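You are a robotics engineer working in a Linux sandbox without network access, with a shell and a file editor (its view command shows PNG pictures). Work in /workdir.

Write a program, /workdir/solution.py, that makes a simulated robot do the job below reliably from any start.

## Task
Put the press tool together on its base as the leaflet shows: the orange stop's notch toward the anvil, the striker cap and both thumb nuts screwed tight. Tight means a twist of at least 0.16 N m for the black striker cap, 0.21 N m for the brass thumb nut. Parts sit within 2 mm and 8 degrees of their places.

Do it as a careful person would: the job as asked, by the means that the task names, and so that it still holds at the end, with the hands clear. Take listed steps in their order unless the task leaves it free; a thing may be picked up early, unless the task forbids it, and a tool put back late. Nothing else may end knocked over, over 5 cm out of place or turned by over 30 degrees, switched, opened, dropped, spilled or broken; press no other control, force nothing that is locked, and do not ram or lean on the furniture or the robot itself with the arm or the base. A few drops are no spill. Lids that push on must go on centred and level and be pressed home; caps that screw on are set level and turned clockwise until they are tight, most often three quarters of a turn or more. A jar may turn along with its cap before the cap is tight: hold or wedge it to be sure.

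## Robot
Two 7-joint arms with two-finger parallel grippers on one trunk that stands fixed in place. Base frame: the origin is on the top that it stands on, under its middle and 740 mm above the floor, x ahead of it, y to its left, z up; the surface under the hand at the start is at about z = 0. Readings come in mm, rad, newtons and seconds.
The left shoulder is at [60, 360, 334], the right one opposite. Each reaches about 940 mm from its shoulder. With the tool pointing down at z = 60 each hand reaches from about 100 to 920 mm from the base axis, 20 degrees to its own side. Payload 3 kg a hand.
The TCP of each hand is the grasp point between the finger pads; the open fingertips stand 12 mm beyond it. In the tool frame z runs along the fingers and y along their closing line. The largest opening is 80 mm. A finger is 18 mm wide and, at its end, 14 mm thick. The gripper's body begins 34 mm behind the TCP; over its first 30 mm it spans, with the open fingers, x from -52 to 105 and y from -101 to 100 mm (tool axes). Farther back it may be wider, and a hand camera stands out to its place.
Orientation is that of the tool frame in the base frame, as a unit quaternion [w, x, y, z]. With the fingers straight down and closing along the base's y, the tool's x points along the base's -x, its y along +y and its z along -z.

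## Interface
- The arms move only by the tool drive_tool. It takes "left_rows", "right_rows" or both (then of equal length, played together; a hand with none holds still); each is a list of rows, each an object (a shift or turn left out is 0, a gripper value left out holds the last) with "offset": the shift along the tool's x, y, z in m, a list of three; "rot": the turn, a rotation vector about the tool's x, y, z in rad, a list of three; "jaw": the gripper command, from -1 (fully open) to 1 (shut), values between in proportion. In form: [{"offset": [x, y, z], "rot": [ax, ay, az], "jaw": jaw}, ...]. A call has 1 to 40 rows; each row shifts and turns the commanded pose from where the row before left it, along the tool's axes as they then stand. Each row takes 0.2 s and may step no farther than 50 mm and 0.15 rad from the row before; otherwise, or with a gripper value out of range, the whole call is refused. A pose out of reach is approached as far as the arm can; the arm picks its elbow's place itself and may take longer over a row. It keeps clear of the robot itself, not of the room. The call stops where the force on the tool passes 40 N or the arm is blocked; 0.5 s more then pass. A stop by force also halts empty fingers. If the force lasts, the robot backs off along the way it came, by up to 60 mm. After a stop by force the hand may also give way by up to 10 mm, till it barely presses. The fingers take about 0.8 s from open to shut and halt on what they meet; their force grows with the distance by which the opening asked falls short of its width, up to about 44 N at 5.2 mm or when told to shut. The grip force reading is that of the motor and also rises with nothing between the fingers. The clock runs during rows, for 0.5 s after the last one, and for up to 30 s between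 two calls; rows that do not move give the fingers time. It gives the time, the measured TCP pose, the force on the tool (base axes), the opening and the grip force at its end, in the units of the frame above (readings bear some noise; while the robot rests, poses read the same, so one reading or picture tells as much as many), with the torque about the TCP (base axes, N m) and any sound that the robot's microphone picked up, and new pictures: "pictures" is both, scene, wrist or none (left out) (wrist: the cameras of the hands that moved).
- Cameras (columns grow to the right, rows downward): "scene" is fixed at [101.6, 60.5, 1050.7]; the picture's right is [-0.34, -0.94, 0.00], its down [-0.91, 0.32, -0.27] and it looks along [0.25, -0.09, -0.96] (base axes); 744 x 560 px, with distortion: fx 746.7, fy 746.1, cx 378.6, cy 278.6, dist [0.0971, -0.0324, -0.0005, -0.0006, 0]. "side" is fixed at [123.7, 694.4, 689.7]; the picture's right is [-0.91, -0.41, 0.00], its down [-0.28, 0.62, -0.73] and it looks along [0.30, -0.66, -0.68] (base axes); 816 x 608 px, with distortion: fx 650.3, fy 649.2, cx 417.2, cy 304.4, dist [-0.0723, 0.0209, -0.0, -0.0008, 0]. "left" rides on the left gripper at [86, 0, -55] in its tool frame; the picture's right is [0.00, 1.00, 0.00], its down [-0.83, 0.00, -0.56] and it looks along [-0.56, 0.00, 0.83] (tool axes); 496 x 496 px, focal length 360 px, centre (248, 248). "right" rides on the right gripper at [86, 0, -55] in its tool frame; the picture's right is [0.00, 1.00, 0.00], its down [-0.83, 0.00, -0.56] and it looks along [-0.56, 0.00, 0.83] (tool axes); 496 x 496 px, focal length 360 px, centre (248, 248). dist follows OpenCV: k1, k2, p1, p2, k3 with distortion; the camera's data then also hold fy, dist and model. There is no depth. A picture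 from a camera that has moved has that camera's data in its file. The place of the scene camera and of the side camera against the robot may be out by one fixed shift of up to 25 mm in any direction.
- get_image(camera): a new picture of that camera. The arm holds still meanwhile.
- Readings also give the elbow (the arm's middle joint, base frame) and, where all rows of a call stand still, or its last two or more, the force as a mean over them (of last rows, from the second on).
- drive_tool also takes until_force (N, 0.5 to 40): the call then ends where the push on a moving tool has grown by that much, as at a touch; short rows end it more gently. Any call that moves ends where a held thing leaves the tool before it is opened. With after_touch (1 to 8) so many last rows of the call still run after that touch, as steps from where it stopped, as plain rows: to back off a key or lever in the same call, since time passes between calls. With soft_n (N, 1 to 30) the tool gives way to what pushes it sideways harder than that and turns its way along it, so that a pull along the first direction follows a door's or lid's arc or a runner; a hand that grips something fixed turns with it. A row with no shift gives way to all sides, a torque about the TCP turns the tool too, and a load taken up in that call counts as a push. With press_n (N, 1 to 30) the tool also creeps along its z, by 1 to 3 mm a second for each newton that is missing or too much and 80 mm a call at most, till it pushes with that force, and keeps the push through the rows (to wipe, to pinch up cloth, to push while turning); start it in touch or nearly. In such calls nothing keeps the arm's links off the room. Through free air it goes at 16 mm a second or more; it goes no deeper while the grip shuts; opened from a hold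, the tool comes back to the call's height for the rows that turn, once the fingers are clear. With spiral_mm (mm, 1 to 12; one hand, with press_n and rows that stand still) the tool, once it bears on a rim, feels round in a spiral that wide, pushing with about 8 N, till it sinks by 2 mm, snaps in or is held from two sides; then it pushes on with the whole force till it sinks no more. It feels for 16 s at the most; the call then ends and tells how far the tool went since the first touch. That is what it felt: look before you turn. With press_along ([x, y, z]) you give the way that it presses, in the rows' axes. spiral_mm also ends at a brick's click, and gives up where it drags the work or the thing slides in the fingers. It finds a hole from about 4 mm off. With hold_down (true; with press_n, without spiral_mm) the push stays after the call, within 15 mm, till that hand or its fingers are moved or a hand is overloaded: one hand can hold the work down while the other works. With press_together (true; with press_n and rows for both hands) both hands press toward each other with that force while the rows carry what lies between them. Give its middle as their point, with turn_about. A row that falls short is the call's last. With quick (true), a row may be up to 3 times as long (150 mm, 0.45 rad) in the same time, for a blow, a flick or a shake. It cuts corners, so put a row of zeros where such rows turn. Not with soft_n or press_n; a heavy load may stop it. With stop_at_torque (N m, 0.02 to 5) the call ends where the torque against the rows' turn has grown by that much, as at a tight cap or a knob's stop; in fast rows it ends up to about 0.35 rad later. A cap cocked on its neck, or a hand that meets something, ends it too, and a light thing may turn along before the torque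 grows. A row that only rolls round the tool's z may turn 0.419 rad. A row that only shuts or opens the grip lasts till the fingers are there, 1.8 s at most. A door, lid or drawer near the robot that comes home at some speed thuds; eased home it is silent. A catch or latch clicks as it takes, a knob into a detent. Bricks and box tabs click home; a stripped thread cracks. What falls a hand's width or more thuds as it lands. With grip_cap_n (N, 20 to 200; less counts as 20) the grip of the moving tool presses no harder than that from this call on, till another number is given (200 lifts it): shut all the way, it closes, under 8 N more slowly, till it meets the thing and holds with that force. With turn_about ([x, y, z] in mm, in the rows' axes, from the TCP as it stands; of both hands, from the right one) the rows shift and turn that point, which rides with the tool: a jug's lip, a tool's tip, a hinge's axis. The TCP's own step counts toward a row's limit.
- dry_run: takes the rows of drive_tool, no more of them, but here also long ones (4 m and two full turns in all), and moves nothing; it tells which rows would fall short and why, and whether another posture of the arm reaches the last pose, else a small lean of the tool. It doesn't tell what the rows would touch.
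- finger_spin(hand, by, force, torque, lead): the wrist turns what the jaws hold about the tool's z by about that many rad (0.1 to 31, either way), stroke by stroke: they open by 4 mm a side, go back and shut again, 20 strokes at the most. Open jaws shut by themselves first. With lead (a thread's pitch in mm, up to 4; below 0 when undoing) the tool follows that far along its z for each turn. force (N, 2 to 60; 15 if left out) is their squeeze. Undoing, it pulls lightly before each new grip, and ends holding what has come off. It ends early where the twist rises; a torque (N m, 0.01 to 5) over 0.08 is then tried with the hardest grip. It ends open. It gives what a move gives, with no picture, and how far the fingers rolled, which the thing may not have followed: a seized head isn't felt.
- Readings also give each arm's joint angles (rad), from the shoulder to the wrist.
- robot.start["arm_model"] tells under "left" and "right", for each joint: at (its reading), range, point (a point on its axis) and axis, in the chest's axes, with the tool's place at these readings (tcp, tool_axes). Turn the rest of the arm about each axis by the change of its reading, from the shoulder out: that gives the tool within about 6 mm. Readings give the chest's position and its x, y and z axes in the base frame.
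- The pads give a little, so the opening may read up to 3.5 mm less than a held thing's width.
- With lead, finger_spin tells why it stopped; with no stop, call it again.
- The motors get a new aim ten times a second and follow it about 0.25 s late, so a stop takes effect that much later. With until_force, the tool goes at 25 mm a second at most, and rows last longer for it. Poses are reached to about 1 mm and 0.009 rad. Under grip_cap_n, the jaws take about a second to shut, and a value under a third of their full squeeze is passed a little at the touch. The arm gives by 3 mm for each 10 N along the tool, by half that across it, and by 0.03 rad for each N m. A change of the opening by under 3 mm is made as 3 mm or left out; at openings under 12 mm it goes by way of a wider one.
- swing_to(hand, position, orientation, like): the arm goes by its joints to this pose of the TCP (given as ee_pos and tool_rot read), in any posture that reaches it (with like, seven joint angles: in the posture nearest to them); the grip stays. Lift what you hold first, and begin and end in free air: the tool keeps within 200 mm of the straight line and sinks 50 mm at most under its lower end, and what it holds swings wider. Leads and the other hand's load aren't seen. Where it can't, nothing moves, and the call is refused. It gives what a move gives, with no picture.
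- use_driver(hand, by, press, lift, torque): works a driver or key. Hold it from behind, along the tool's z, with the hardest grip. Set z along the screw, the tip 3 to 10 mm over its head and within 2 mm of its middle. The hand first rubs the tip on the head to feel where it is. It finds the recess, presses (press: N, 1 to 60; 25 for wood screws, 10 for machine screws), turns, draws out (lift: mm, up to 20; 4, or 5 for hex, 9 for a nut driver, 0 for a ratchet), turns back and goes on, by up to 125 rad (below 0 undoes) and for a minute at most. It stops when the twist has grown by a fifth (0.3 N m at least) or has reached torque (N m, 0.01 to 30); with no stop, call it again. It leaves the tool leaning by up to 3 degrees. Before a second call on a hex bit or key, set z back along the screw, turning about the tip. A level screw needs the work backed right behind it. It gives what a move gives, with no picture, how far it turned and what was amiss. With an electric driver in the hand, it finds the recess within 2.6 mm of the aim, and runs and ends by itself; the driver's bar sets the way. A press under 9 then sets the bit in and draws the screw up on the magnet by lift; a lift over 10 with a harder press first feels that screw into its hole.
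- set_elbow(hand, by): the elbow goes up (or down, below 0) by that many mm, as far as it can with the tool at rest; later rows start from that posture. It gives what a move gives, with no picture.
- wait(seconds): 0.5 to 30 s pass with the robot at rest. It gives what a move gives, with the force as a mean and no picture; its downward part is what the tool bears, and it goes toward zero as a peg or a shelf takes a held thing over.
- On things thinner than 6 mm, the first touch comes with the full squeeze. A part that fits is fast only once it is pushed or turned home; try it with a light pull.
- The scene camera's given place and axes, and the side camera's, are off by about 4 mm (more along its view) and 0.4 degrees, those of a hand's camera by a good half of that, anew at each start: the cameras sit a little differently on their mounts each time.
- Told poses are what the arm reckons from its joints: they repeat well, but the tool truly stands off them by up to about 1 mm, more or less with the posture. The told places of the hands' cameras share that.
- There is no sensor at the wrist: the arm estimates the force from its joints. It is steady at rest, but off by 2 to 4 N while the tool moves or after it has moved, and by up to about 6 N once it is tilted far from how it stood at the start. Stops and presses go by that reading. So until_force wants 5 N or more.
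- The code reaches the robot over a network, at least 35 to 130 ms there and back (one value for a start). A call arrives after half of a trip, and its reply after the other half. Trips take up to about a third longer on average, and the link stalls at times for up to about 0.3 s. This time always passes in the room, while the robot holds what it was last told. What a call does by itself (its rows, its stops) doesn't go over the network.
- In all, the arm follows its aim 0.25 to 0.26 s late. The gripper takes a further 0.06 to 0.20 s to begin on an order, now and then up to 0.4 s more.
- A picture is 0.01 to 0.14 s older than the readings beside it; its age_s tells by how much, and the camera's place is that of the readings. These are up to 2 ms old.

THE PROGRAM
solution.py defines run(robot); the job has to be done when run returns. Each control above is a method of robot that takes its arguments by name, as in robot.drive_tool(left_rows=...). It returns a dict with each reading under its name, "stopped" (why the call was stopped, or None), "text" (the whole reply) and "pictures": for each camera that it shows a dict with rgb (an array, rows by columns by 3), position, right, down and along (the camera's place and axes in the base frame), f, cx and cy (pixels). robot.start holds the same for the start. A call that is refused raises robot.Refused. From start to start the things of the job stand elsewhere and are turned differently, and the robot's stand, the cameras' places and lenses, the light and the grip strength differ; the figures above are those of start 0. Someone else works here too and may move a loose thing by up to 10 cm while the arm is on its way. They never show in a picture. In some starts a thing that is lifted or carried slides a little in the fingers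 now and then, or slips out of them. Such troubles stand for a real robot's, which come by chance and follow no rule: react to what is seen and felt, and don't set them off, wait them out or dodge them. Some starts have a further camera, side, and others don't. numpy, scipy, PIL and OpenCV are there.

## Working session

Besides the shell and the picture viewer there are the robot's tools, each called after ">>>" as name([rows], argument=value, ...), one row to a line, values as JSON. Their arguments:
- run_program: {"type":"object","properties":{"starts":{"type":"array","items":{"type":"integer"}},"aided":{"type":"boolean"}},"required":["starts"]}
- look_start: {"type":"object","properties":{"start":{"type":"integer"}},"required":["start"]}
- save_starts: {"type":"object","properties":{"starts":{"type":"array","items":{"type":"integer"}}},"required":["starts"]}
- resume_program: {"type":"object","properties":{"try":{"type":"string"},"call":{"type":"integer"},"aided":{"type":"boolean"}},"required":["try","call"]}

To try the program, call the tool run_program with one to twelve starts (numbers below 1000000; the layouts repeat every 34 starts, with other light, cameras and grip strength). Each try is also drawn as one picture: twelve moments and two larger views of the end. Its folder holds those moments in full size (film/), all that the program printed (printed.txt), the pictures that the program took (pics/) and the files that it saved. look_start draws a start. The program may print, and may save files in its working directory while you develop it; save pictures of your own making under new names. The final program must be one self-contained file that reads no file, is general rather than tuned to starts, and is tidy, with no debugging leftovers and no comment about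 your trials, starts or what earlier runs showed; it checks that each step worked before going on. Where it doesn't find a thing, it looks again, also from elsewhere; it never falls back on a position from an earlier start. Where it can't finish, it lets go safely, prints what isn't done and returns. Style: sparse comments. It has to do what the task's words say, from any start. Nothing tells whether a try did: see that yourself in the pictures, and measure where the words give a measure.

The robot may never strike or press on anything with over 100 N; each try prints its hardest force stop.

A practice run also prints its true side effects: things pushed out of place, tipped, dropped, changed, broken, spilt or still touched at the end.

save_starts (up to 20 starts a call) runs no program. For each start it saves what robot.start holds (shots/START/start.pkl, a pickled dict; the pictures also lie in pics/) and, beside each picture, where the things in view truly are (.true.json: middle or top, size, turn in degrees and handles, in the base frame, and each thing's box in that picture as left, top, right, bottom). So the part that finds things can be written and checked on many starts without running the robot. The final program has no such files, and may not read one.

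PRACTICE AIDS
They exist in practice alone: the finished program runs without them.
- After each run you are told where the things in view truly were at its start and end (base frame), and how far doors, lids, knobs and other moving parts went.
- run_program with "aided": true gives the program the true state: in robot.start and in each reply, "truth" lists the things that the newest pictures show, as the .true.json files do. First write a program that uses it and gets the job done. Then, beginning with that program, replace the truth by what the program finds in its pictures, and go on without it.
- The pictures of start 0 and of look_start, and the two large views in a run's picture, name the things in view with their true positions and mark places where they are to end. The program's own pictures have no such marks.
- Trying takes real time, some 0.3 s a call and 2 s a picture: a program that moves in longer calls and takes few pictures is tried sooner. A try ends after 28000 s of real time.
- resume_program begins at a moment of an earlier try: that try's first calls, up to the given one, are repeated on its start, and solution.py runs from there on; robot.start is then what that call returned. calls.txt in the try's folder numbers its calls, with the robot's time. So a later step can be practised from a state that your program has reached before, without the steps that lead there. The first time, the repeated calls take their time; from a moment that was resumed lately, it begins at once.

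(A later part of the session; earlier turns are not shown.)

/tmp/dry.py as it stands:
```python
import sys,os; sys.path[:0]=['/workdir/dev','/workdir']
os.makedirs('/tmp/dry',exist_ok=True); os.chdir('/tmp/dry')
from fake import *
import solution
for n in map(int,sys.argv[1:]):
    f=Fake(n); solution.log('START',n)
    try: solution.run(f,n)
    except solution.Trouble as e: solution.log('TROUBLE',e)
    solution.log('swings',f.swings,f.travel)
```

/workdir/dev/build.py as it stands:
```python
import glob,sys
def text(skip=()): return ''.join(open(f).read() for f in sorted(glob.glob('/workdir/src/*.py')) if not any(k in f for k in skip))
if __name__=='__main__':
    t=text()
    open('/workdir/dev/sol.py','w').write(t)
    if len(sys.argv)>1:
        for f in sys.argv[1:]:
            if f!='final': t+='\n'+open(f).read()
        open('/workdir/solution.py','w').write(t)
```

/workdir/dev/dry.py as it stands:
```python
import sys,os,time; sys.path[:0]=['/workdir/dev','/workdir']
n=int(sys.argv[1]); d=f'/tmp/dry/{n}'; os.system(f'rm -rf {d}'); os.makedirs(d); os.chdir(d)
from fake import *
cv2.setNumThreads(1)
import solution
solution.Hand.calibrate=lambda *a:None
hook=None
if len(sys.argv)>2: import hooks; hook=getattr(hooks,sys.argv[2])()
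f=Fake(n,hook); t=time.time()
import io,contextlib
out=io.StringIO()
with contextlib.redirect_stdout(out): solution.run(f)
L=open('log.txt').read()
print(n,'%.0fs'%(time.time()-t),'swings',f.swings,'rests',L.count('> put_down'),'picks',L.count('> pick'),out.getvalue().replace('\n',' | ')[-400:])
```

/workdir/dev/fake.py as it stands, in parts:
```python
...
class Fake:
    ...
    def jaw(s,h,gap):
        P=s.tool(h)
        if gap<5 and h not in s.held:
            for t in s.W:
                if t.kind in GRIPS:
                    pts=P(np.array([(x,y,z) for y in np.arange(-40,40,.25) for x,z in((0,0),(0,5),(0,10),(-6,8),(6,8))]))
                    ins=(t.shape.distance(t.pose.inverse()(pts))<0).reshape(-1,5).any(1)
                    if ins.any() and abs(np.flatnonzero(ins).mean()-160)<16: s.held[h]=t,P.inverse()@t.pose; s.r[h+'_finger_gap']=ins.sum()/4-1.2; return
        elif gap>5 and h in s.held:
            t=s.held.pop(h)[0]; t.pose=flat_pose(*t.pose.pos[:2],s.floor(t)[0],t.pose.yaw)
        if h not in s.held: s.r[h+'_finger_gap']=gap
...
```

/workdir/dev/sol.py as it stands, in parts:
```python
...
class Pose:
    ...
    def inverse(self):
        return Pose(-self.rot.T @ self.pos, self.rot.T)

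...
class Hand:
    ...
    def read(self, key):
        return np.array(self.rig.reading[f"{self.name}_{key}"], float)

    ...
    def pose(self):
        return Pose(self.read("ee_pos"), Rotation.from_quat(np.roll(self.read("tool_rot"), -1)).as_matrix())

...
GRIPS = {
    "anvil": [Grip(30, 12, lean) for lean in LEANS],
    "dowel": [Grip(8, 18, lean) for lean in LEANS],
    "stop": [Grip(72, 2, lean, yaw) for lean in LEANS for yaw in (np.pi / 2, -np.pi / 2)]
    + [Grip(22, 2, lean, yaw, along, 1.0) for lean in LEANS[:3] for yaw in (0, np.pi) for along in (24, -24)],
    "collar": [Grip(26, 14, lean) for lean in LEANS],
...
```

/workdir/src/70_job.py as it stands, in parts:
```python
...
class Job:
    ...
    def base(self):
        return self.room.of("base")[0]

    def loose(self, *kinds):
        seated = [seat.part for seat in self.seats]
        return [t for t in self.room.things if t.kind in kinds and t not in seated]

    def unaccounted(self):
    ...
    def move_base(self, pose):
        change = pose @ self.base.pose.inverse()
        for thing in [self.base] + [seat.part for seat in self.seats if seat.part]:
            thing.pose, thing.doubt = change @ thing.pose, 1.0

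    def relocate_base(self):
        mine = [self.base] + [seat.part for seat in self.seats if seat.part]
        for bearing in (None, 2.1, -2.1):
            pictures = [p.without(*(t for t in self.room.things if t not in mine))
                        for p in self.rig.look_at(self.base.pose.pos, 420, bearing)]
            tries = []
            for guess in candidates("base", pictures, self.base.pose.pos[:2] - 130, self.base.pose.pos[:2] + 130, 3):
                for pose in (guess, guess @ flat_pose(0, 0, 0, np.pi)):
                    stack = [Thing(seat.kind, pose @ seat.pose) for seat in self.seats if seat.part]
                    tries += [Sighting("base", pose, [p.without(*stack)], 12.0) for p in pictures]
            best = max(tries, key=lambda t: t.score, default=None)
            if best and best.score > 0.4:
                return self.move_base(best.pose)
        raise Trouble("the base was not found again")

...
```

```bash
cd /workdir; grep -v "^  #" /tmp/dry/0/log.txt | cut -c1-200 | sed -n '91,130p'; echo; grep -v "^  #" /tmp/dry/9/log.txt | cut -c1-200 | grep -n "find_base\|> " | sed -n '30,60p'
```

```text
< direct_pick -> [leg(left 0.8 gap 48) grip(26 0.0 askew 0.0) leg(left 0.9 gap 34)] 2.9s
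> pick <spring [230.9  39.1  16. ] tilt 0 s1.00 sh1.00 n196 t1.00 c0.00 err [-0.1  0.1  0. ] true tilt 0> leg(left 0.8 gap 48) grip(26 0.0 askew 0.0) leg(left 0.9 gap 34)
< find_part -> True <spring [231.  39.  16.] tilt 0 s1.00 sh1.00 n84 t1.00 c0.00 err [ 0. -0.  0.] true tilt 0> 0.1s
< find_part -> True <spring [231.  39.  16.] tilt 0 s1.00 sh1.00 n92 t1.00 c0.00 err [ 0. -0.  0.] true tilt 0> 0.1s
> deliver left seat:spring
< find_load -> None <spring [325.7  30.4 156.3] tilt 0 s1.00 sh1.00 n68 t1.00 c0.05 err [ 0.3 -0.2  0.3] true tilt 0> 0.0s
< find_base -> True <base [384.6  40.   60.7] tilt 0 s0.46 sh0.69 n201 t0.90 c0.18 err [-0.4  0.  -0. ] true tilt 0> 0.2s
< insert -> True 0.0s
< find_base -> True <base [384.6  40.   60.7] tilt 0 s0.45 sh0.69 n195 t0.87 c0.09 err [-0.4  0.  -0. ] true tilt 0> 0.2s
< height_over_seat -> 0.54 <spring [325.4  31.   74.5] tilt 0 s0.87 sh1.00 n44 t1.00 c0.23 err [ 0.3 -0.2  0.5] true tilt 0> <spring [325.4  30.9  74.7] tilt 0 s0.87 sh1.00 n44 t1.00 c0.23 err [ 0.4 -
< direct_pick -> [leg(right 0.7 gap 48) grip(26 0.0 askew 0.0) leg(right 1.0 gap 34)] 1.8s
> pick <spring [473.  -67.1  16. ] tilt 0 s0.98 sh0.98 n223 t1.00 c0.09 err [-0.  -0.1  0. ] true tilt 0> leg(right 0.7 gap 48) grip(26 0.0 askew 0.0) leg(right 1.0 gap 34)
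< find_part -> True <spring [473. -67.  16.] tilt 0 s1.00 sh1.00 n84 t1.00 c0.10 err [-0.  0.  0.] true tilt 0> 0.1s
< find_part -> True <spring [473. -67.  16.] tilt 0 s1.00 sh1.00 n92 t1.00 c0.00 err [-0. -0.  0.] true tilt 0> 0.1s
> deliver right seat:spring
< find_load -> None <spring [443.7  48.9 156.2] tilt 0 s1.00 sh1.00 n68 t1.00 c0.38 err [-0.3 -0.1  0.2] true tilt 0> 0.0s
< find_base -> True <base [385.6  40.3  60.7] tilt 0 s0.61 sh0.81 n249 t0.81 c0.10 err [ 0.6  0.3 -0. ] true tilt 0> 0.2s
< insert -> True 0.0s
< find_base -> True <base [385.7  40.3  60.7] tilt 0 s0.56 sh0.75 n246 t0.76 c0.05 err [ 0.7  0.3 -0. ] true tilt 0> 0.2s
< height_over_seat -> 0.67 <spring [444.9  49.5  74.7] tilt 0 s0.89 sh1.00 n45 t1.00 c0.28 err [-0.4 -0.2  0.7] true tilt 0> <spring [444.8  49.5  74.8] tilt 0 s0.89 sh1.00 n45 t1.00 c0.28 err [-0.4 -
< direct_pick -> [leg(right 2.7 gap 55) grip(46 0.0 askew 0.0) leg(right 0.3 gap 54)] 0.6s
> pick <plate [346.  290.9  24.2] tilt 16 s0.80 sh0.91 n690 t1.00 c0.09 err [-0.  -0.1  0.2] true tilt 17> leg(right 2.7 gap 55) grip(46 0.0 askew 0.0) leg(right 0.3 gap 54)
< find_part -> True <plate [346.4 290.7  24. ] tilt 0 s0.37 sh0.37 n254 t0.96 c0.10 err [ 0.4 -0.3  0. ] true tilt 17> <plate [355.4 289.   10. ] tilt 0 s0.30 sh0.30 n223 t0.99 c0.33 err [  9.4  -2.  
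< find_part -> True <plate [345.9 290.9  24.2] tilt 17 s0.86 sh0.86 n204 t1.00 c0.02 err [-0.1 -0.1  0.2] true tilt 17> 0.1s
> deliver right seat:plate
< find_load -> None <plate [369.9 144.1 150. ] tilt 0 s0.85 sh0.85 n186 t1.00 c0.26 err [-0.1 -0.   0.2] true tilt 0> 0.1s
< find_base -> True <base [384.8  40.2  60.7] tilt 0 s0.17 sh0.50 n107 t0.82 c0.33 err [-0.2  0.2 -0. ] true tilt 0> 0.2s
< insert -> True 0.0s
< find_base -> True <base [384.5  39.9  60.7] tilt 0 s0.58 sh0.66 n286 t0.71 c0.01 err [-0.5 -0.1 -0. ] true tilt 0> 0.2s
< height_over_seat -> 0.47 <plate [384.7  40.3 100.5] tilt 0 s0.89 sh0.89 n237 t0.99 c0.35 err [-0.2 -0.   0.5] true tilt 0> <plate [384.7  40.3 100.5] tilt 0 s0.89 sh0.89 n237 t0.99 c0.35 err [-0.2 -
< direct_pick -> [leg(right 1.4 gap 42) grip(20 0.0 askew 0.0) leg(right 1.4 gap 28)] 4.0s
> pick <punch [ 409.2 -376.4   33.5] tilt 0 s0.86 sh0.86 n298 t1.00 c0.12 err [ 0.2 -0.4 -0.5] true tilt 0> leg(right 1.4 gap 42) grip(20 0.0 askew 0.0) leg(right 1.4 gap 28)
< find_part -> True <punch [ 409.8 -376.4   33.5] tilt 0 s0.77 sh0.77 n122 t1.00 c0.15 err [ 0.8 -0.4 -0.5] true tilt 0> 0.1s
< find_part -> True <punch [ 409.4 -376.2   33.5] tilt 0 s0.81 sh0.81 n140 t1.00 c0.21 err [ 0.4 -0.2 -0.5] true tilt 0> 0.1s
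> deliver right seat:punch
< find_load -> None <punch [383.8  39.6 162.2] tilt 0 s0.54 sh0.89 n100 t1.00 c0.99 err [-0.2 -0.1  0.2] true tilt 0> 0.0s
< find_base -> True <base [384.9  39.9  60.7] tilt 0 s0.82 sh0.89 n314 t0.84 c0.00 err [-0.1 -0.1 -0. ] true tilt 0> 0.3s
< insert -> True 0.0s
< find_base -> True <base [384.9  39.9  60.7] tilt 0 s0.80 sh0.85 n321 t0.86 c0.00 err [-0.1 -0.1 -0. ] true tilt 0> 0.3s
< height_over_seat -> 1.33 <punch [384.8  39.8  86.3] tilt 0 s0.82 sh0.98 n59 t1.00 c0.45 err [-0.5 -0.2  1.3] true tilt 0> <punch [384.8  39.8  86.4] tilt 0 s0.82 sh0.98 n59 t1.00 c0.45 err [-0.5 -0.

50:< height_over_seat -> 1.02 <dowel [389.9  -3.5  32. ] tilt 0 s0.62 sh0.98 n58 t1.00 c0.98 err [ 1.  -0.1  1. ] true tilt 0> <dowel [389.9  -3.5  32. ] tilt 0 s0.62 sh0.98 n58 t1.00 c0.98 err [ 1.  -0.
51:< direct_pick -> [leg(right 0.8 gap 80.0) grip(72 0.0 askew 0.0) leg(right 2.1 gap 80)] 0.6s
52:> pick <stop [131.1  93.9   6. ] tilt 0 s1.00 sh1.00 n411 t1.00 c0.00 err [ 0.1 -0.1  0. ] true tilt 0> leg(right 0.8 gap 80.0) grip(72 0.0 askew 0.0) leg(right 2.1 gap 80)
53:< find_part -> True <stop [131.   93.9   6. ] tilt 0 s0.99 sh0.99 n137 t1.00 c0.00 err [ 0.  -0.1  0. ] true tilt 0> 0.1s
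54:< find_part -> True <stop [131.   93.9   6. ] tilt 0 s0.99 sh0.99 n137 t1.00 c0.00 err [-0.  -0.1  0. ] true tilt 0> 0.0s
55:> deliver right seat:stop
56:< find_load -> None <stop [391.7  20.5  72.1] tilt 1 s0.98 sh0.98 n115 t1.00 c0.24 err [ 0.1 -0.   0.1] true tilt 0> 0.0s
57:< find_base -> True <base [358.3  26.   60.8] tilt 0 s0.31 sh0.58 n179 t0.98 c0.63 err [ 0.3 -0.   0. ] true tilt 0> 0.1s
58:< insert -> True 0.0s
59:< find_base -> True <base [358.2  25.8  60.8] tilt 0 s0.44 sh0.51 n288 t0.83 c0.47 err [ 0.2 -0.2  0. ] true tilt 0> 0.1s
60:< height_over_seat -> 0.42 <stop [392.   20.6  30.4] tilt 0 s0.65 sh0.77 n69 t0.87 c0.40 err [ 0.3 -0.   0.4] true tilt 0> <stop [392.   20.6  30.4] tilt 0 s0.65 sh0.77 n69 t0.87 c0.40 err [ 0.3 -0.  
61:< direct_pick -> [leg(right 0.6 gap 48) grip(26 0.0 askew 0.0) leg(right 1.0 gap 34)] 1.0s
62:> pick <collar [207.1 -18.9  13. ] tilt 0 s0.82 sh0.82 n164 t0.99 c0.00 err [0.1 0.1 0. ] true tilt 0> leg(right 0.6 gap 48) grip(26 0.0 askew 0.0) leg(right 1.0 gap 34)
63:< find_part -> True <collar [207.1 -19.1  13. ] tilt 0 s0.89 sh0.89 n82 t1.00 c0.00 err [ 0.1 -0.1  0. ] true tilt 0> 0.1s
64:< find_part -> True <collar [207.3 -19.3  13. ] tilt 0 s0.75 sh0.75 n88 t1.00 c0.00 err [ 0.3 -0.3  0. ] true tilt 0> 0.0s
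65:> deliver right seat:collar
66:< find_load -> None <collar [367.9  84.7 153.5] tilt 0 s0.81 sh0.81 n64 t1.00 c0.08 err [ 0.5 -0.7  0.5] true tilt 0> 0.0s
67:< find_base -> True <base [357.5  26.7  60.8] tilt 0 s0.68 sh0.72 n287 t0.83 c0.12 err [-0.5  0.7  0. ] true tilt 0> 0.1s
68:< insert -> True 0.0s
69:< find_base -> True <base [357.5  26.6  60.8] tilt 0 s0.64 sh0.68 n283 t0.79 c0.13 err [-0.5  0.6  0. ] true tilt 0> 0.1s
70:< height_over_seat -> 1.27 <collar [366.8  86.1  38.3] tilt 0 s0.88 sh0.93 n45 t0.99 c0.34 err [ 0.5 -0.7  1.3] true tilt 0> <collar [366.9  85.9  38.9] tilt 0 s0.91 sh0.91 n55 t0.99 c0.33 err [ 0.6 -
71:< direct_pick -> [leg(right 0.4 gap 48) grip(26 0.0 askew 0.0) leg(right 1.0 gap 34)] 0.7s
72:> pick <collar [ 459. -141.   13.] tilt 0 s0.83 sh0.83 n250 t0.98 c0.00 err [ 0. -0.  0.] true tilt 0> leg(right 0.4 gap 48) grip(26 0.0 askew 0.0) leg(right 1.0 gap 34)
73:< find_part -> True <collar [ 458.9 -141.    13. ] tilt 0 s0.88 sh0.88 n82 t1.00 c0.00 err [-0.1 -0.   0. ] true tilt 0> 0.1s
74:< find_part -> True <collar [ 458.5 -141.    13. ] tilt 0 s0.71 sh0.71 n88 t1.00 c0.05 err [-0.5 -0.   0. ] true tilt 0> 0.1s
75:> deliver right seat:collar
76:< find_load -> None <collar [347.8 -32.8 153.6] tilt 0 s0.86 sh0.86 n64 t1.00 c0.36 err [-0.8 -0.3  0.6] true tilt 0> 0.0s
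77:< find_base -> True <base [357.8  25.8  60.8] tilt 0 s0.79 sh0.79 n350 t0.83 c0.20 err [-0.2 -0.2  0. ] true tilt 0> 0.1s
78:< insert -> True 0.0s
79:< find_base -> True <base [357.9  25.8  60.8] tilt 0 s0.78 sh0.78 n342 t0.82 c0.20 err [-0.1 -0.2  0. ] true tilt 0> 0.1s
80:< height_over_seat -> 2.14 <collar [348.3 -33.4  39.1] tilt 0 s0.85 sh0.85 n55 t0.99 c0.40 err [-0.9 -0.3  2.1] true tilt 0> <collar [348.2 -33.4  39.5] tilt 0 s0.85 sh0.85 n55 t0.99 c0.40 err [-1.  -
```

```bash
cd /workdir; grep -v "^  #" /tmp/dry/0/log.txt | cut -c1-200 | sed -n '131,145p'; echo; grep -v "^  #" /tmp/dry/9/log.txt | cut -c1-250 | grep -A12 "deliver.*cap" | head -40
```

```text
< direct_pick -> [leg(right 0.3 gap 60) grip(38 0.0 askew 0.0) leg(right 0.5 gap 46)] 0.1s
> pick <cap [ 430.8 -151.    16. ] tilt 0 s0.81 sh0.81 n314 t1.00 c0.00 err [-0.2  0.   0. ] true tilt 0> leg(right 0.3 gap 60) grip(38 0.0 askew 0.0) leg(right 0.5 gap 46)
< find_part -> True <cap [ 430.4 -151.    16. ] tilt 0 s0.58 sh0.58 n104 t1.00 c0.00 err [-0.6 -0.   0. ] true tilt 0> 0.2s
< find_part -> True <cap [ 430.2 -151.    16. ] tilt 0 s0.62 sh0.62 n104 t1.00 c0.03 err [-0.8 -0.   0. ] true tilt 0> 0.1s
> deliver right seat:cap
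< find_load -> None <cap [384.   39.7 154.1] tilt 2 s0.88 sh0.88 n74 t1.00 c0.37 err [-1.7 -0.3  1.1] true tilt 0> 0.0s
< find_base -> True <base [384.5  40.2  60.7] tilt 0 s0.47 sh0.57 n267 t0.72 c0.01 err [-0.5  0.2 -0. ] true tilt 0> 0.2s
< insert -> True 0.0s
< find_base -> True <base [384.9  39.6  60.7] tilt 0 s0.52 sh0.57 n313 t0.73 c0.03 err [-0.1 -0.4 -0. ] true tilt 0> 0.2s
< height_over_seat -> 5.43 <cap [384.5  40.2 126.4] tilt 0 s0.78 sh0.78 n98 t0.97 c0.36 err [-1.1 -0.2  1.4] true tilt 0> <cap [384.5  40.2 126.4] tilt 0 s0.78 sh0.78 n98 t0.97 c0.36 err [-1.1 -0.2  1
> tighten seat:cap
< find_base -> True <base [384.8  39.9  60.7] tilt 0 s0.45 sh0.71 n195 t0.95 c0.34 err [-0.2 -0.1 -0. ] true tilt 0> 0.3s
< find_base -> True <base [384.8  39.9  60.7] tilt 0 s0.46 sh0.72 n196 t0.96 c0.34 err [-0.2 -0.1 -0. ] true tilt 0> 0.3s
< height_over_seat -> 3.58 <cap [385.5  40.  124.6] tilt 1 s0.44 sh0.53 n101 t0.62 c0.30 err [-0.1 -0.4 -0.4] true tilt 0> <cap [385.5  39.7 125. ] tilt 1 s0.44 sh0.53 n101 t0.62 c0.29 err [-0.1 -0.6 
!! the cap did not come tight; trying again

> deliver right seat:cap
< find_load -> None <cap [357.   26.2 154.1] tilt 2 s0.88 sh0.88 n74 t1.00 c0.35 err [-1.6  0.7  1.1] true tilt 0> 0.0s
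< find_base -> True <base [358.   26.2  60.8] tilt 0 s0.47 sh0.73 n200 t0.98 c0.36 err [-0.   0.2  0. ] true tilt 0> 0.3s
< insert -> True 0.0s
< find_base -> True <base [358.   26.2  60.8] tilt 0 s0.47 sh0.73 n196 t0.98 c0.33 err [-0.   0.2  0. ] true tilt 0> 0.3s
< height_over_seat -> 5.70 <cap [357.7  26.3 126.7] tilt 0 s0.82 sh0.82 n99 t0.97 c0.34 err [-1.4  0.6  1.7] true tilt 0> <cap [357.7  26.3 126.7] tilt 0 s0.82 sh0.82 n99 t0.97 c0.34 err [-1.4  0.6  1.7] true tilt 0> 0.2s
> tighten seat:cap
< find_base -> True <base [357.9  26.   60.8] tilt 0 s0.36 sh0.68 n163 t0.98 c0.10 err [-0.1  0.   0. ] true tilt 0> 0.2s
< find_base -> True <base [358.   26.1  60.8] tilt 0 s0.35 sh0.65 n169 t0.97 c0.14 err [-0.   0.1  0. ] true tilt 0> 0.2s
< height_over_seat -> 5.85 <cap [358.8  26.1 124.8] tilt 0 s0.41 sh0.52 n101 t0.61 c0.31 err [-0.3  0.4 -0.2] true tilt 0> <cap [358.3  26.7 126.9] tilt 0 s0.50 sh0.67 n100 t0.60 c0.32 err [-0.8  1.   1.9] true tilt 0> 0.2s
!! the cap did not come tight; trying again
> tighten seat:cap
< find_base -> True <base [358.   26.5  60.8] tilt 0 s0.67 sh0.71 n303 t0.77 c0.00 err [-0.   0.5  0. ] true tilt 0> 0.3s
```

```bash
cd /workdir; grep -A22 "tighten seat:cap" /tmp/dry/0/log.txt | cut -c1-200 | head -50
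```

```text
> tighten seat:cap
  #228 t0.0 drive r [385.6  40.4 152.9] F [0. 0. 0.] Tz 0 gap 46.0 0.1   
  #229 t0.0 swing r [384.9  39.6 223. ] F [0. 0. 0.] Tz 0 gap 46.0 0.1   
  #230 t0.0 swing r [384.9  39.6 171. ] F [0. 0. 0.] Tz 0 gap 46.0 0.1   
  #231 pic right
< find_base -> True <base [384.8  39.9  60.7] tilt 0 s0.45 sh0.71 n195 t0.95 c0.34 err [-0.2 -0.1 -0. ] true tilt 0> 0.3s
  #232 t0.0 drive r [384.8  39.9 144. ] F [0. 0. 0.] Tz 0 gap 46.0 0.1   
  #233 t0.0 drive r [384.8  39.9 126. ] F [0. 0. 0.] Tz 0 gap 46.0 0.1 {'until_force': 12}  
  #234 t0.0 drive r [384.8  39.9 126. ] F [0. 0. 0.] Tz 0 gap 18.55 0.1   
  #235 t0.0 drive r [384.8  39.9 171. ] F [0. 0. 0.] Tz 0 gap 18.55 0.1   
  #236 pic right
< find_base -> True <base [384.8  39.9  60.7] tilt 0 s0.46 sh0.72 n196 t0.96 c0.34 err [-0.2 -0.1 -0. ] true tilt 0> 0.3s
< height_over_seat -> 3.58 <cap [385.5  40.  124.6] tilt 1 s0.44 sh0.53 n101 t0.62 c0.30 err [-0.1 -0.4 -0.4] true tilt 0> <cap [385.5  39.7 125. ] tilt 1 s0.44 sh0.53 n101 t0.62 c0.29 err [-0.1 -0.6 
!! the cap did not come tight; trying again
> tighten seat:cap
  #237 t0.0 drive r [384.8  39.9 171. ] F [0. 0. 0.] Tz 0 gap 46.0 0.1   
  #238 pic right
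< find_base -> True <base [384.8  39.9  60.7] tilt 1 s0.46 sh0.72 n196 t0.96 c0.34 err [-0.2 -0.1 -0. ] true tilt 0> 0.3s
  #239 t0.0 drive r [384.8  39.9 144. ] F [0. 0. 0.] Tz 0 gap 46.0 0.1   
  #240 t0.0 drive r [384.8  39.9 126. ] F [0. 0. 0.] Tz 0 gap 46.0 0.1 {'until_force': 12}  
  #241 t0.0 drive r [384.8  39.9 126. ] F [0. 0. 0.] Tz 0 gap 18.55 0.1   
  #242 t0.0 drive r [384.8  39.9 171. ] F [0. 0. 0.] Tz 0 gap 18.55 0.1   
  #243 pic right
< find_base -> True <base [384.7  39.9  60.7] tilt 1 s0.44 sh0.69 n196 t0.96 c0.33 err [-0.3 -0.1 -0. ] true tilt 0> 0.2s
< height_over_seat -> 3.75 <cap [385.5  39.9 124.7] tilt 2 s0.41 sh0.51 n101 t0.62 c0.30 err [-0.1 -0.5 -0.3] true tilt 0> <cap [385.5  39.7 125. ] tilt 2 s0.43 sh0.53 n101 t0.62 c0.29 err [-0.1 -0.7 
!! the cap did not come tight; trying again
> tighten seat:cap
  #244 t0.0 drive r [384.8  39.9 171. ] F [0. 0. 0.] Tz 0 gap 46.0 0.1   
  #245 t0.0 swing r [384.7  39.9 170.9] F [0. 0. 0.] Tz 0 gap 46.0 0.1   
  #246 pic right
< find_base -> True <base [384.6  39.8  60.7] tilt 2 s0.42 sh0.66 n196 t0.96 c0.33 err [-0.4 -0.2 -0. ] true tilt 0> 0.3s
  #247 t0.0 drive r [384.6  39.8 143.7] F [0. 0. 0.] Tz 0 gap 46.0 0.1   
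  #248 t0.0 drive r [384.6  39.8 125.8] F [0. 0. 0.] Tz 0 gap 46.0 0.1 {'until_force': 12}  
  #249 t0.0 drive r [384.6  39.8 125.8] F [0. 0. 0.] Tz 0 gap 18.55 0.1   
  #250 t0.0 drive r [384.6  39.8 170.6] F [0. 0. 0.] Tz 0 gap 18.55 0.1   
  #251 pic right
< find_base -> True <base [384.   39.8  60.6] tilt 3 s0.33 sh0.53 n192 t0.96 c0.29 err [-1.  -0.2 -0.1] true tilt 0> 0.3s
< height_over_seat -> None <cap [384.2  39.8 119. ] tilt 6 s0.03 sh0.04 n74 t0.56 c0.31 err [-1.4 -0.6 -6. ] true tilt 0> <cap [384.9  39.8 124.7] tilt 6 s0.24 sh0.31 n101 t0.60 c0.29 err [-0.7 -0.6 -
!! the cap did not come tight; trying again
> tighten seat:cap
  #252 t0.0 drive r [384.6  39.8 170.6] F [0. 0. 0.] Tz 0 gap 46.0 0.1   
  #253 pic right
< find_base -> False <base [385.6  39.2  60.4] tilt 6 s0.24 sh0.39 n192 t0.96 c0.12 err [ 0.6 -0.8 -0.3] true tilt 0> 0.3s
> relocate_base
  #254 t0.0 swing r [233.8  39.8 292.3] F [0. 0. 0.] Tz 0 gap 46.0 0.1   
  #255 pic right
> tighten seat:cap
  #256 t0.0 drive l [528.5 360.  625.8] F [0. 0. 0.] Tz 0 gap 46.0 0.0   
  #257 t0.0 swing r [ 528.5 -360.   625.8] F [0. 0. 0.] Tz 0 gap 46.0 0.1   
  #258 t0.0 swing l [384.7  39.9 169.7] F [0. 0. 0.] Tz 0 gap 46.0 0.0   
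```

```bash
cd /workdir; python3 - <<'E'
import re
p='src/70_job.py'; s=open(p).read()
s=s.replace('''        change = pose @ self.base.pose.inverse()
        for thing in [self.base] + [seat.part for seat in self.seats if seat.part]:
            thing.pose, thing.doubt = change @ thing.pose, 1.0
''','''        for part in self.seated():
            part.pose = pose @ self.base.pose.inverse() @ part.pose
        self.base.pose, self.base.doubt = pose, 1.0
''')
s=s.replace('''    def loose(self, *kinds):
        seated = [seat.part for seat in self.seats]
        return [t for t in self.room.things if t.kind in kinds and t not in seated]
''','''    def seated(self):
        return [seat.part for seat in self.seats if seat.part]

    def loose(self, *kinds):
        return [t for t in self.room.things if t.kind in kinds and t not in self.seated()]
''')
s=s.replace("mine = [self.base] + [seat.part for seat in self.seats if seat.part]","mine = [self.base] + self.seated()")
open(p,'w').write(s)
p='dev/fake.py'; s=open(p).read()
s=s.replace("            for t in s.W:\n                if t.kind in GRIPS:","            for t in sorted(s.W,key=lambda t:t.kind!='cap'):\n                if t.kind in GRIPS:")
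open(p,'w').write(s)
E
python3 dev/build.py dev/log.py; (OMP_NUM_THREADS=1 timeout 560 python3 dev/dry.py 0 2>&1 | tail -20) & (OMP_NUM_THREADS=1 timeout 560 python3 dev/dry.py 9 2>&1 | tail -20); wait
```

```text
0 159s swings 75 rests 0 picks 14 The press tool is together. | 
9 164s swings 72 rests 0 picks 14 The press tool is together. | 
```

>>> run_program(starts=[0,1,3,4,8,9], aided=true)

```text
start 0: the program ran to its end; ended at 400 s after 192 calls; force stops 0; side effects: die stripper is still touched; picture: runs/012_start0/film.png
truly, at the start (base frame, mm): press tool base middle [385.0, 40.0, 61.0], turned 9.0 degrees; brass anvil middle [235.0, 134.0, 11.0], turned 51.0 degrees; steel dowel middle [276.0, -151.0, 23.0], turned -82.0 degrees; steel dowel middle [282.0, -191.0, 23.0], turned -82.0 degrees; orange back stop middle [384.0, 173.0, 6.0], turned -72.0 degrees; black stop collar middle [382.0, -76.0, 13.0], turned 141.0 degrees; blue die spring middle [473.0, -67.0, 16.0], turned 160.0 degrees; black stop collar middle [103.0, -113.0, 13.0], turned 34.0 degrees; blue die spring middle [231.0, 39.0, 16.0], turned -14.0 degrees; silver stripper plate middle [226.0, 273.0, 18.0], turned -89.0 degrees; red top plate middle [346.0, 291.0, 24.0], turned -12.0 degrees; steel punch middle [409.0, -376.0, 34.0], turned -122.0 degrees; black striker cap middle [431.0, -151.0, 16.0], turned 139.0 degrees; brass thumb nut middle [302.0, -325.0, 8.0], turned 110.0 degrees; brass thumb nut middle [606.0, -285.0, 8.0], turned -69.0 degrees; press tool leaflet middle [609.0, 7.0, 133.0], turned -92.0 degrees
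truly, at the end (base frame, mm): press tool base middle [385.0, 40.0, 61.0], turned 9.0 degrees; brass anvil middle [385.0, 40.0, 25.0], turned 104.0 degrees; steel dowel middle [355.0, 72.0, 31.0], turned -95.0 degrees; steel dowel middle [403.0, 79.0, 31.0], turned -48.0 degrees; orange back stop middle [379.0, 74.0, 30.0], turned 9.0 degrees; black stop collar middle [325.0, 31.0, 37.0], turned 150.0 degrees; blue die spring middle [473.0, -67.0, 16.0], turned 160.0 degrees; black stop collar middle [444.0, 48.0, 37.0], turned 122.0 degrees; blue die spring middle [231.0, 39.0, 16.0], turned -14.0 degrees; silver stripper plate middle [548.0, 361.0, 632.0], turned 179.0 degrees; red top plate middle [345.0, 295.0, 21.0], turned -3.0 degrees; steel punch middle [409.0, -376.0, 34.0], turned -122.0 degrees; black striker cap middle [431.0, -151.0, 16.0], turned 139.0 degrees; brass thumb nut middle [302.0, -325.0, 8.0], turned 110.0 degrees; brass thumb nut middle [606.0, -285.0, 8.0], turned -69.0 degrees
the fingers did not get round the stripper: stopped in row 1 (left hand): the force on the tool changed by as much as was asked; the commanded pose now lies on the row's line, as far along as the tool got; trying again
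the stripper did not go in; trying again
the stripper did not go in; trying again
there is no place to put the stripper down; trying again
there is no place to put the stripper down; trying again
there is no place to put the stripper down; trying again
there is no place to put the stripper down; trying again
there is no place to put the stripper down; trying again
there is no place to put the stripper down; trying again
there is no place to put the stripper down; trying again
there is no place to put the stripper down; trying again
there is no place to put the stripper down; trying again
there is no place to put the stripper down; trying again
there is no place to put the stripper down; trying again
there is no place to put the stripper down; trying again
Giving up: the stripper could not be put in its place
there is no place to put the stripper down
Not done: stripper, spring, spring, plate, punch, cap, nut, nut

start 1: the program crashed; ended at 547 s after 253 calls; force stops 1, the hardest at 40 N; side effects: die spring is still touched; picture: runs/012_start1/film.png
truly, at the start (base frame, mm): press tool base middle [187.0, 117.0, 61.0], turned -39.0 degrees; brass anvil middle [281.0, -141.0, 11.0], turned -52.0 degrees; steel dowel middle [372.0, -169.0, 23.0], turned -106.0 degrees; steel dowel middle [361.0, -208.0, 23.0], turned -106.0 degrees; orange back stop middle [300.0, -19.0, 6.0], turned 11.0 degrees; black stop collar middle [160.0, -219.0, 13.0], turned -55.0 degrees; blue die spring middle [212.0, -149.0, 16.0], turned -93.0 degrees; black stop collar middle [173.0, -35.0, 13.0], turned -113.0 degrees; blue die spring middle [252.0, -213.0, 16.0], turned 132.0 degrees; silver stripper plate middle [358.0, 346.0, 18.0], turned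 -94.0 degrees; red top plate middle [463.0, 405.0, 20.0], turned -87.0 degrees; steel punch middle [395.0, -61.0, 34.0], turned -45.0 degrees; black striker cap middle [275.0, -351.0, 16.0], turned 29.0 degrees; brass thumb nut middle [449.0, -294.0, 8.0], turned -152.0 degrees; brass thumb nut middle [444.0, -204.0, 8.0], turned 34.0 degrees; press tool leaflet middle [590.0, -47.0, 133.0], turned -88.0 degrees
truly, at the end (base frame, mm): press tool base middle [187.0, 117.0, 61.0], turned -39.0 degrees; brass anvil middle [186.0, 116.0, 25.0], turned -76.0 degrees; steel dowel middle [191.0, 160.0, 31.0], turned -70.0 degrees; steel dowel middle [228.0, 129.0, 31.0], turned -54.0 degrees; orange back stop middle [209.0, 143.0, 30.0], turned -39.0 degrees; black stop collar middle [233.0, 79.0, 37.0], turned -169.0 degrees; blue die spring middle [524.0, -530.0, 575.0], turned 131.0 degrees; black stop collar middle [140.0, 154.0, 37.0], turned -106.0 degrees; blue die spring middle [252.0, -213.0, 16.0], turned 132.0 degrees; silver stripper plate middle [186.0, 117.0, 54.0], turned -39.0 degrees; red top plate middle [463.0, 405.0, 20.0], turned -87.0 degrees; steel punch middle [395.0, -61.0, 34.0], turned -45.0 degrees; black striker cap middle [275.0, -351.0, 16.0], turned 29.0 degrees; brass thumb nut middle [449.0, -294.0, 8.0], turned -152.0 degrees; brass thumb nut middle [444.0, -204.0, 8.0], turned 34.0 degrees
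the right arm finds no clear way; trying again
the right arm finds no clear way; trying again
the right arm finds no clear way; trying again
the right arm finds no clear way; trying again
the right arm finds no clear way; trying again
the right arm finds no clear way; trying again
the right arm finds no clear way; trying again
the right arm finds no clear way; trying again
the right arm finds no clear way; trying again
the right arm finds no clear way; trying again
the right arm finds no clear way; trying again
the right arm finds no clear way; trying again
the right arm finds no clear way; trying again
the right arm finds no clear way; trying again
the right arm finds no clear way; trying again
Giving up: the spring could not be put in its place
the right arm finds no clear way
Traceback (most recent call last):
  File "solution.py", line 1944, in run
    try: _run(Spy(robot))
         ~~~~^^^^^^^^^^^^
  File "solution.py", line 1848, in run
    job.finish()
    ~~~~~~~~~~^^
  File "solution.py", line 1910, in g
    r = f(self, *a, **k)
  File "solution.py", line 1837, in finish
    any(self.rig.swing(hand, q) for q in PARKED)
    ~~~^^^^^^^^^^^^^^^^^^^^^^^^^^^^^^^^^^^^^^^^^
  File "solution.py", line 1837, in <genexpr>
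    any(self.rig.swing(hand, q) for q in PARKED)
        ~~~~~~~~~~~~~~^^^^^^^^^
  File "solution.py", line 998, in swing
    raise Trouble(f"the {hand.name} arm was stopped on its way: {stopped}")
<run_path>.Trouble: the right arm was stopped on its way: stopped (right hand): the force on the tool passed its limit at 40 N (the readings are from after the stop); the commanded pose is now the measured one

start 3: the program ran to its end; ended at 802 s after 571 calls; force stops 0; side effects: die nut is still touched; picture: runs/012_start3/film.png
truly, at the start (base frame, mm): press tool base middle [306.0, 30.0, 61.0], turned -89.0 degrees; brass anvil middle [76.0, -118.0, 11.0], turned 47.0 degrees; steel dowel middle [466.0, -138.0, 23.0], turned -86.0 degrees; steel dowel middle [469.0, -178.0, 23.0], turned -86.0 degrees; orange back stop middle [108.0, 178.0, 6.0], turned -173.0 degrees; black stop collar middle [157.0, -261.0, 13.0], turned -48.0 degrees; blue die spring middle [343.0, 185.0, 16.0], turned 134.0 degrees; black stop collar middle [368.0, -115.0, 13.0], turned 102.0 degrees; blue die spring middle [150.0, -28.0, 16.0], turned 58.0 degrees; silver stripper plate middle [379.0, 365.0, 18.0], turned -97.0 degrees; red top plate middle [506.0, 415.0, 20.0], turned 96.0 degrees; steel punch middle [342.0, -223.0, 34.0], turned -20.0 degrees; black striker cap middle [217.0, -120.0, 16.0], turned -135.0 degrees; brass thumb nut middle [277.0, -203.0, 8.0], turned 173.0 degrees; brass thumb nut middle [404.0, 113.0, 8.0], turned 47.0 degrees; wooden pin block middle [469.0, -184.0, 10.0], turned -86.0 degrees
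truly, at the end (base frame, mm): press tool base middle [306.0, 30.0, 61.0], turned -88.0 degrees; brass anvil middle [305.0, 30.0, 25.0], turned -131.0 degrees; steel dowel middle [341.0, 56.0, 31.0], turned -119.0 degrees; steel dowel middle [342.0, 8.0, 31.0], turned -58.0 degrees; orange back stop middle [340.0, 32.0, 30.0], turned -88.0 degrees; black stop collar middle [307.0, -30.0, 37.0], turned -46.0 degrees; blue die spring middle [304.0, 90.0, 74.0], turned 128.0 degrees; black stop collar middle [304.0, 90.0, 37.0], turned 118.0 degrees; blue die spring middle [308.0, -29.0, 74.0], turned 55.0 degrees; silver stripper plate middle [306.0, 31.0, 54.0], turned -88.0 degrees; red top plate middle [306.0, 31.0, 100.0], turned -89.0 degrees; steel punch middle [306.0, 31.0, 85.0], turned 16.0 degrees; black striker cap middle [306.0, 31.0, 120.0], turned -146.0 degrees; brass thumb nut middle [332.0, -361.0, 910.0], turned -72.0 degrees; brass thumb nut middle [304.0, 90.0, 112.0], turned 4.0 degrees
the right arm finds no clear way; trying again
the right arm finds no clear way; trying again
the right arm finds no clear way; trying again
the right arm finds no clear way; trying again
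the right arm finds no clear way; trying again
the right arm finds no clear way; trying again
the right arm finds no clear way; trying again
the right arm finds no clear way; trying again
the right arm finds no clear way; trying again
the right arm finds no clear way; trying again
the right arm finds no clear way; trying again
the right arm finds no clear way; trying again
the right arm finds no clear way; trying again
the right arm finds no clear way; trying again
the right arm finds no clear way; trying again
Giving up: the nut could not be put in its place
the right arm finds no clear way
Not done: nut

start 4: the program ran to its end; ended at 357 s after 149 calls; force stops 0; side effects: none; picture: runs/012_start4/film.png
truly, at the start (base frame, mm): press tool base middle [265.0, 12.0, 61.0], turned -90.0 degrees; brass anvil middle [329.0, -138.0, 11.0], turned 170.0 degrees; steel dowel middle [335.0, -313.0, 23.0], turned -60.0 degrees; steel dowel middle [355.0, -347.0, 23.0], turned -60.0 degrees; orange back stop middle [379.0, -48.0, 6.0], turned 61.0 degrees; black stop collar middle [316.0, 202.0, 13.0], turned 45.0 degrees; blue die spring middle [80.0, -100.0, 16.0], turned 139.0 degrees; black stop collar middle [162.0, -78.0, 13.0], turned 53.0 degrees; blue die spring middle [407.0, 110.0, 16.0], turned -154.0 degrees; silver stripper plate middle [221.0, 298.0, 18.0], turned -79.0 degrees; red top plate middle [133.0, 148.0, 10.0], turned -11.0 degrees; steel punch middle [141.0, -281.0, 34.0], turned -73.0 degrees; black striker cap middle [346.0, -227.0, 16.0], turned -111.0 degrees; brass thumb nut middle [184.0, -162.0, 8.0], turned -137.0 degrees; brass thumb nut middle [273.0, -176.0, 8.0], turned 167.0 degrees; press tool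 leaflet middle [550.0, -61.0, 133.0], turned -91.0 degrees
truly, at the end (base frame, mm): press tool base middle [265.0, 12.0, 61.0], turned -90.0 degrees; brass anvil middle [265.0, 12.0, 25.0], turned -145.0 degrees; steel dowel middle [301.0, 36.0, 31.0], turned 13.0 degrees; steel dowel middle [301.0, -12.0, 31.0], turned -45.0 degrees; orange back stop middle [300.0, 12.0, 30.0], turned -90.0 degrees; black stop collar middle [265.0, 72.0, 37.0], turned 43.0 degrees; blue die spring middle [80.0, -100.0, 16.0], turned 139.0 degrees; black stop collar middle [265.0, -48.0, 37.0], turned 83.0 degrees; blue die spring middle [407.0, 110.0, 16.0], turned -154.0 degrees; silver stripper plate middle [221.0, 298.0, 18.0], turned -79.0 degrees; red top plate middle [133.0, 148.0, 10.0], turned -11.0 degrees; steel punch middle [141.0, -281.0, 34.0], turned -73.0 degrees; black striker cap middle [346.0, -227.0, 16.0], turned -111.0 degrees; brass thumb nut middle [184.0, -162.0, 8.0], turned -137.0 degrees; brass thumb nut middle [273.0, -176.0, 8.0], turned 167.0 degrees
no hand can take the stripper; trying again
no hand can take the stripper; trying again
no hand can take the stripper; trying again
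no hand can take the stripper; trying again
no hand can take the stripper; trying again
no hand can take the stripper; trying again
no hand can take the stripper; trying again
no hand can take the stripper; trying again
no hand can take the stripper; trying again
no hand can take the stripper; trying again
no hand can take the stripper; trying again
no hand can take the stripper; trying again
no hand can take the stripper; trying again
no hand can take the stripper; trying again
no hand can take the stripper; trying again
no hand can take the stripper; trying again
Giving up: the stripper could not be put in its place
Not done: stripper, spring, spring, plate, punch, cap, nut, nut

start 8: the program ran to its end; ended at 277 s after 117 calls; force stops 0; side effects: none; picture: runs/012_start8/film.png
truly, at the start (base frame, mm): press tool base middle [209.0, 119.0, 61.0], turned -128.0 degrees; brass anvil middle [330.0, -112.0, 11.0], turned 49.0 degrees; steel dowel middle [422.0, -229.0, 23.0], turned -94.0 degrees; steel dowel middle [419.0, -269.0, 23.0], turned -94.0 degrees; orange back stop middle [397.0, 104.0, 6.0], turned -167.0 degrees; black stop collar middle [340.0, 192.0, 13.0], turned 137.0 degrees; blue die spring middle [144.0, -65.0, 16.0], turned -28.0 degrees; black stop collar middle [545.0, -311.0, 13.0], turned 0.0 degrees; blue die spring middle [340.0, 51.0, 16.0], turned 41.0 degrees; silver stripper plate middle [286.0, 317.0, 18.0], turned -63.0 degrees; red top plate middle [429.0, 333.0, 23.0], turned 167.0 degrees; steel punch middle [194.0, -75.0, 34.0], turned -24.0 degrees; black striker cap middle [243.0, -150.0, 16.0], turned 87.0 degrees; brass thumb nut middle [336.0, -190.0, 8.0], turned 21.0 degrees; brass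 thumb nut middle [228.0, -272.0, 8.0], turned -91.0 degrees; wooden pin block middle [419.0, -275.0, 10.0], turned -94.0 degrees
truly, at the end (base frame, mm): press tool base middle [209.0, 119.0, 61.0], turned -128.0 degrees; brass anvil middle [209.0, 119.0, 25.0], turned -19.0 degrees; steel dowel middle [253.0, 116.0, 31.0], turned -69.0 degrees; steel dowel middle [222.0, 78.0, 31.0], turned -45.0 degrees; orange back stop middle [397.0, 104.0, 6.0], turned -167.0 degrees; black stop collar middle [340.0, 192.0, 13.0], turned 137.0 degrees; blue die spring middle [144.0, -65.0, 16.0], turned -28.0 degrees; black stop collar middle [545.0, -311.0, 13.0], turned 0.0 degrees; blue die spring middle [340.0, 51.0, 16.0], turned 41.0 degrees; silver stripper plate middle [286.0, 317.0, 18.0], turned -63.0 degrees; red top plate middle [429.0, 333.0, 23.0], turned 167.0 degrees; steel punch middle [194.0, -75.0, 34.0], turned -24.0 degrees; black striker cap middle [243.0, -150.0, 16.0], turned 87.0 degrees; brass thumb nut middle [336.0, -190.0, 8.0], turned 21.0 degrees; brass thumb nut middle [228.0, -272.0, 8.0], turned -91.0 degrees
the right hand did not get through: stopped in row 1 (right hand): the held thing left the tool; the commanded pose is now the measured one; trying again
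the dowel is not in the fingers; trying again
Giving up: the dowel was not found
Not done: dowel, stop, collar, collar, stripper, spring, spring, plate, punch, cap, nut, nut

start 9: the program ran to its end; ended at 838 s after 509 calls; force stops 0; side effects: none; picture: runs/012_start9/film.png
truly, at the start (base frame, mm): press tool base middle [358.0, 26.0, 61.0], turned -99.0 degrees; brass anvil middle [216.0, 45.0, 11.0], turned -140.0 degrees; steel dowel middle [279.0, -196.0, 23.0], turned -88.0 degrees; steel dowel middle [280.0, -236.0, 23.0], turned -88.0 degrees; orange back stop middle [131.0, 94.0, 6.0], turned 178.0 degrees; black stop collar middle [459.0, -141.0, 13.0], turned 129.0 degrees; blue die spring middle [348.0, -253.0, 16.0], turned -67.0 degrees; black stop collar middle [207.0, -19.0, 13.0], turned -7.0 degrees; blue die spring middle [286.0, -369.0, 16.0], turned -53.0 degrees; silver stripper plate middle [283.0, 255.0, 18.0], turned -97.0 degrees; red top plate middle [438.0, 223.0, 24.0], turned -68.0 degrees; steel punch middle [113.0, -179.0, 34.0], turned 120.0 degrees; black striker cap middle [467.0, -31.0, 16.0], turned 173.0 degrees; brass thumb nut middle [214.0, -321.0, 8.0], turned -89.0 degrees; brass thumb nut middle [433.0, -246.0, 8.0], turned 101.0 degrees; press tool leaflet middle [619.0, -17.0, 133.0], turned -90.0 degrees
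truly, at the end (base frame, mm): press tool base middle [358.0, 26.0, 61.0], turned -99.0 degrees; brass anvil middle [358.0, 26.0, 25.0], turned -180.0 degrees; steel dowel middle [397.0, 45.0, 31.0], turned -42.0 degrees; steel dowel middle [389.0, -3.0, 31.0], turned -69.0 degrees; orange back stop middle [392.0, 21.0, 30.0], turned -99.0 degrees; black stop collar middle [348.0, -33.0, 37.0], turned 150.0 degrees; blue die spring middle [367.0, 85.0, 74.0], turned -46.0 degrees; black stop collar middle [367.0, 86.0, 37.0], turned -16.0 degrees; blue die spring middle [348.0, -33.0, 74.0], turned 147.0 degrees; silver stripper plate middle [358.0, 27.0, 54.0], turned -99.0 degrees; red top plate middle [357.0, 27.0, 100.0], turned -100.0 degrees; steel punch middle [358.0, 26.0, 85.0], turned 66.0 degrees; black striker cap middle [357.0, 27.0, 120.0], turned 119.0 degrees; brass thumb nut middle [348.0, -33.0, 112.0], turned -36.0 degrees; brass thumb nut middle [367.0, 86.0, 112.0], turned 116.0 degrees
the right arm finds no clear way; trying again
the right arm finds no clear way; trying again
The press tool is together.
```

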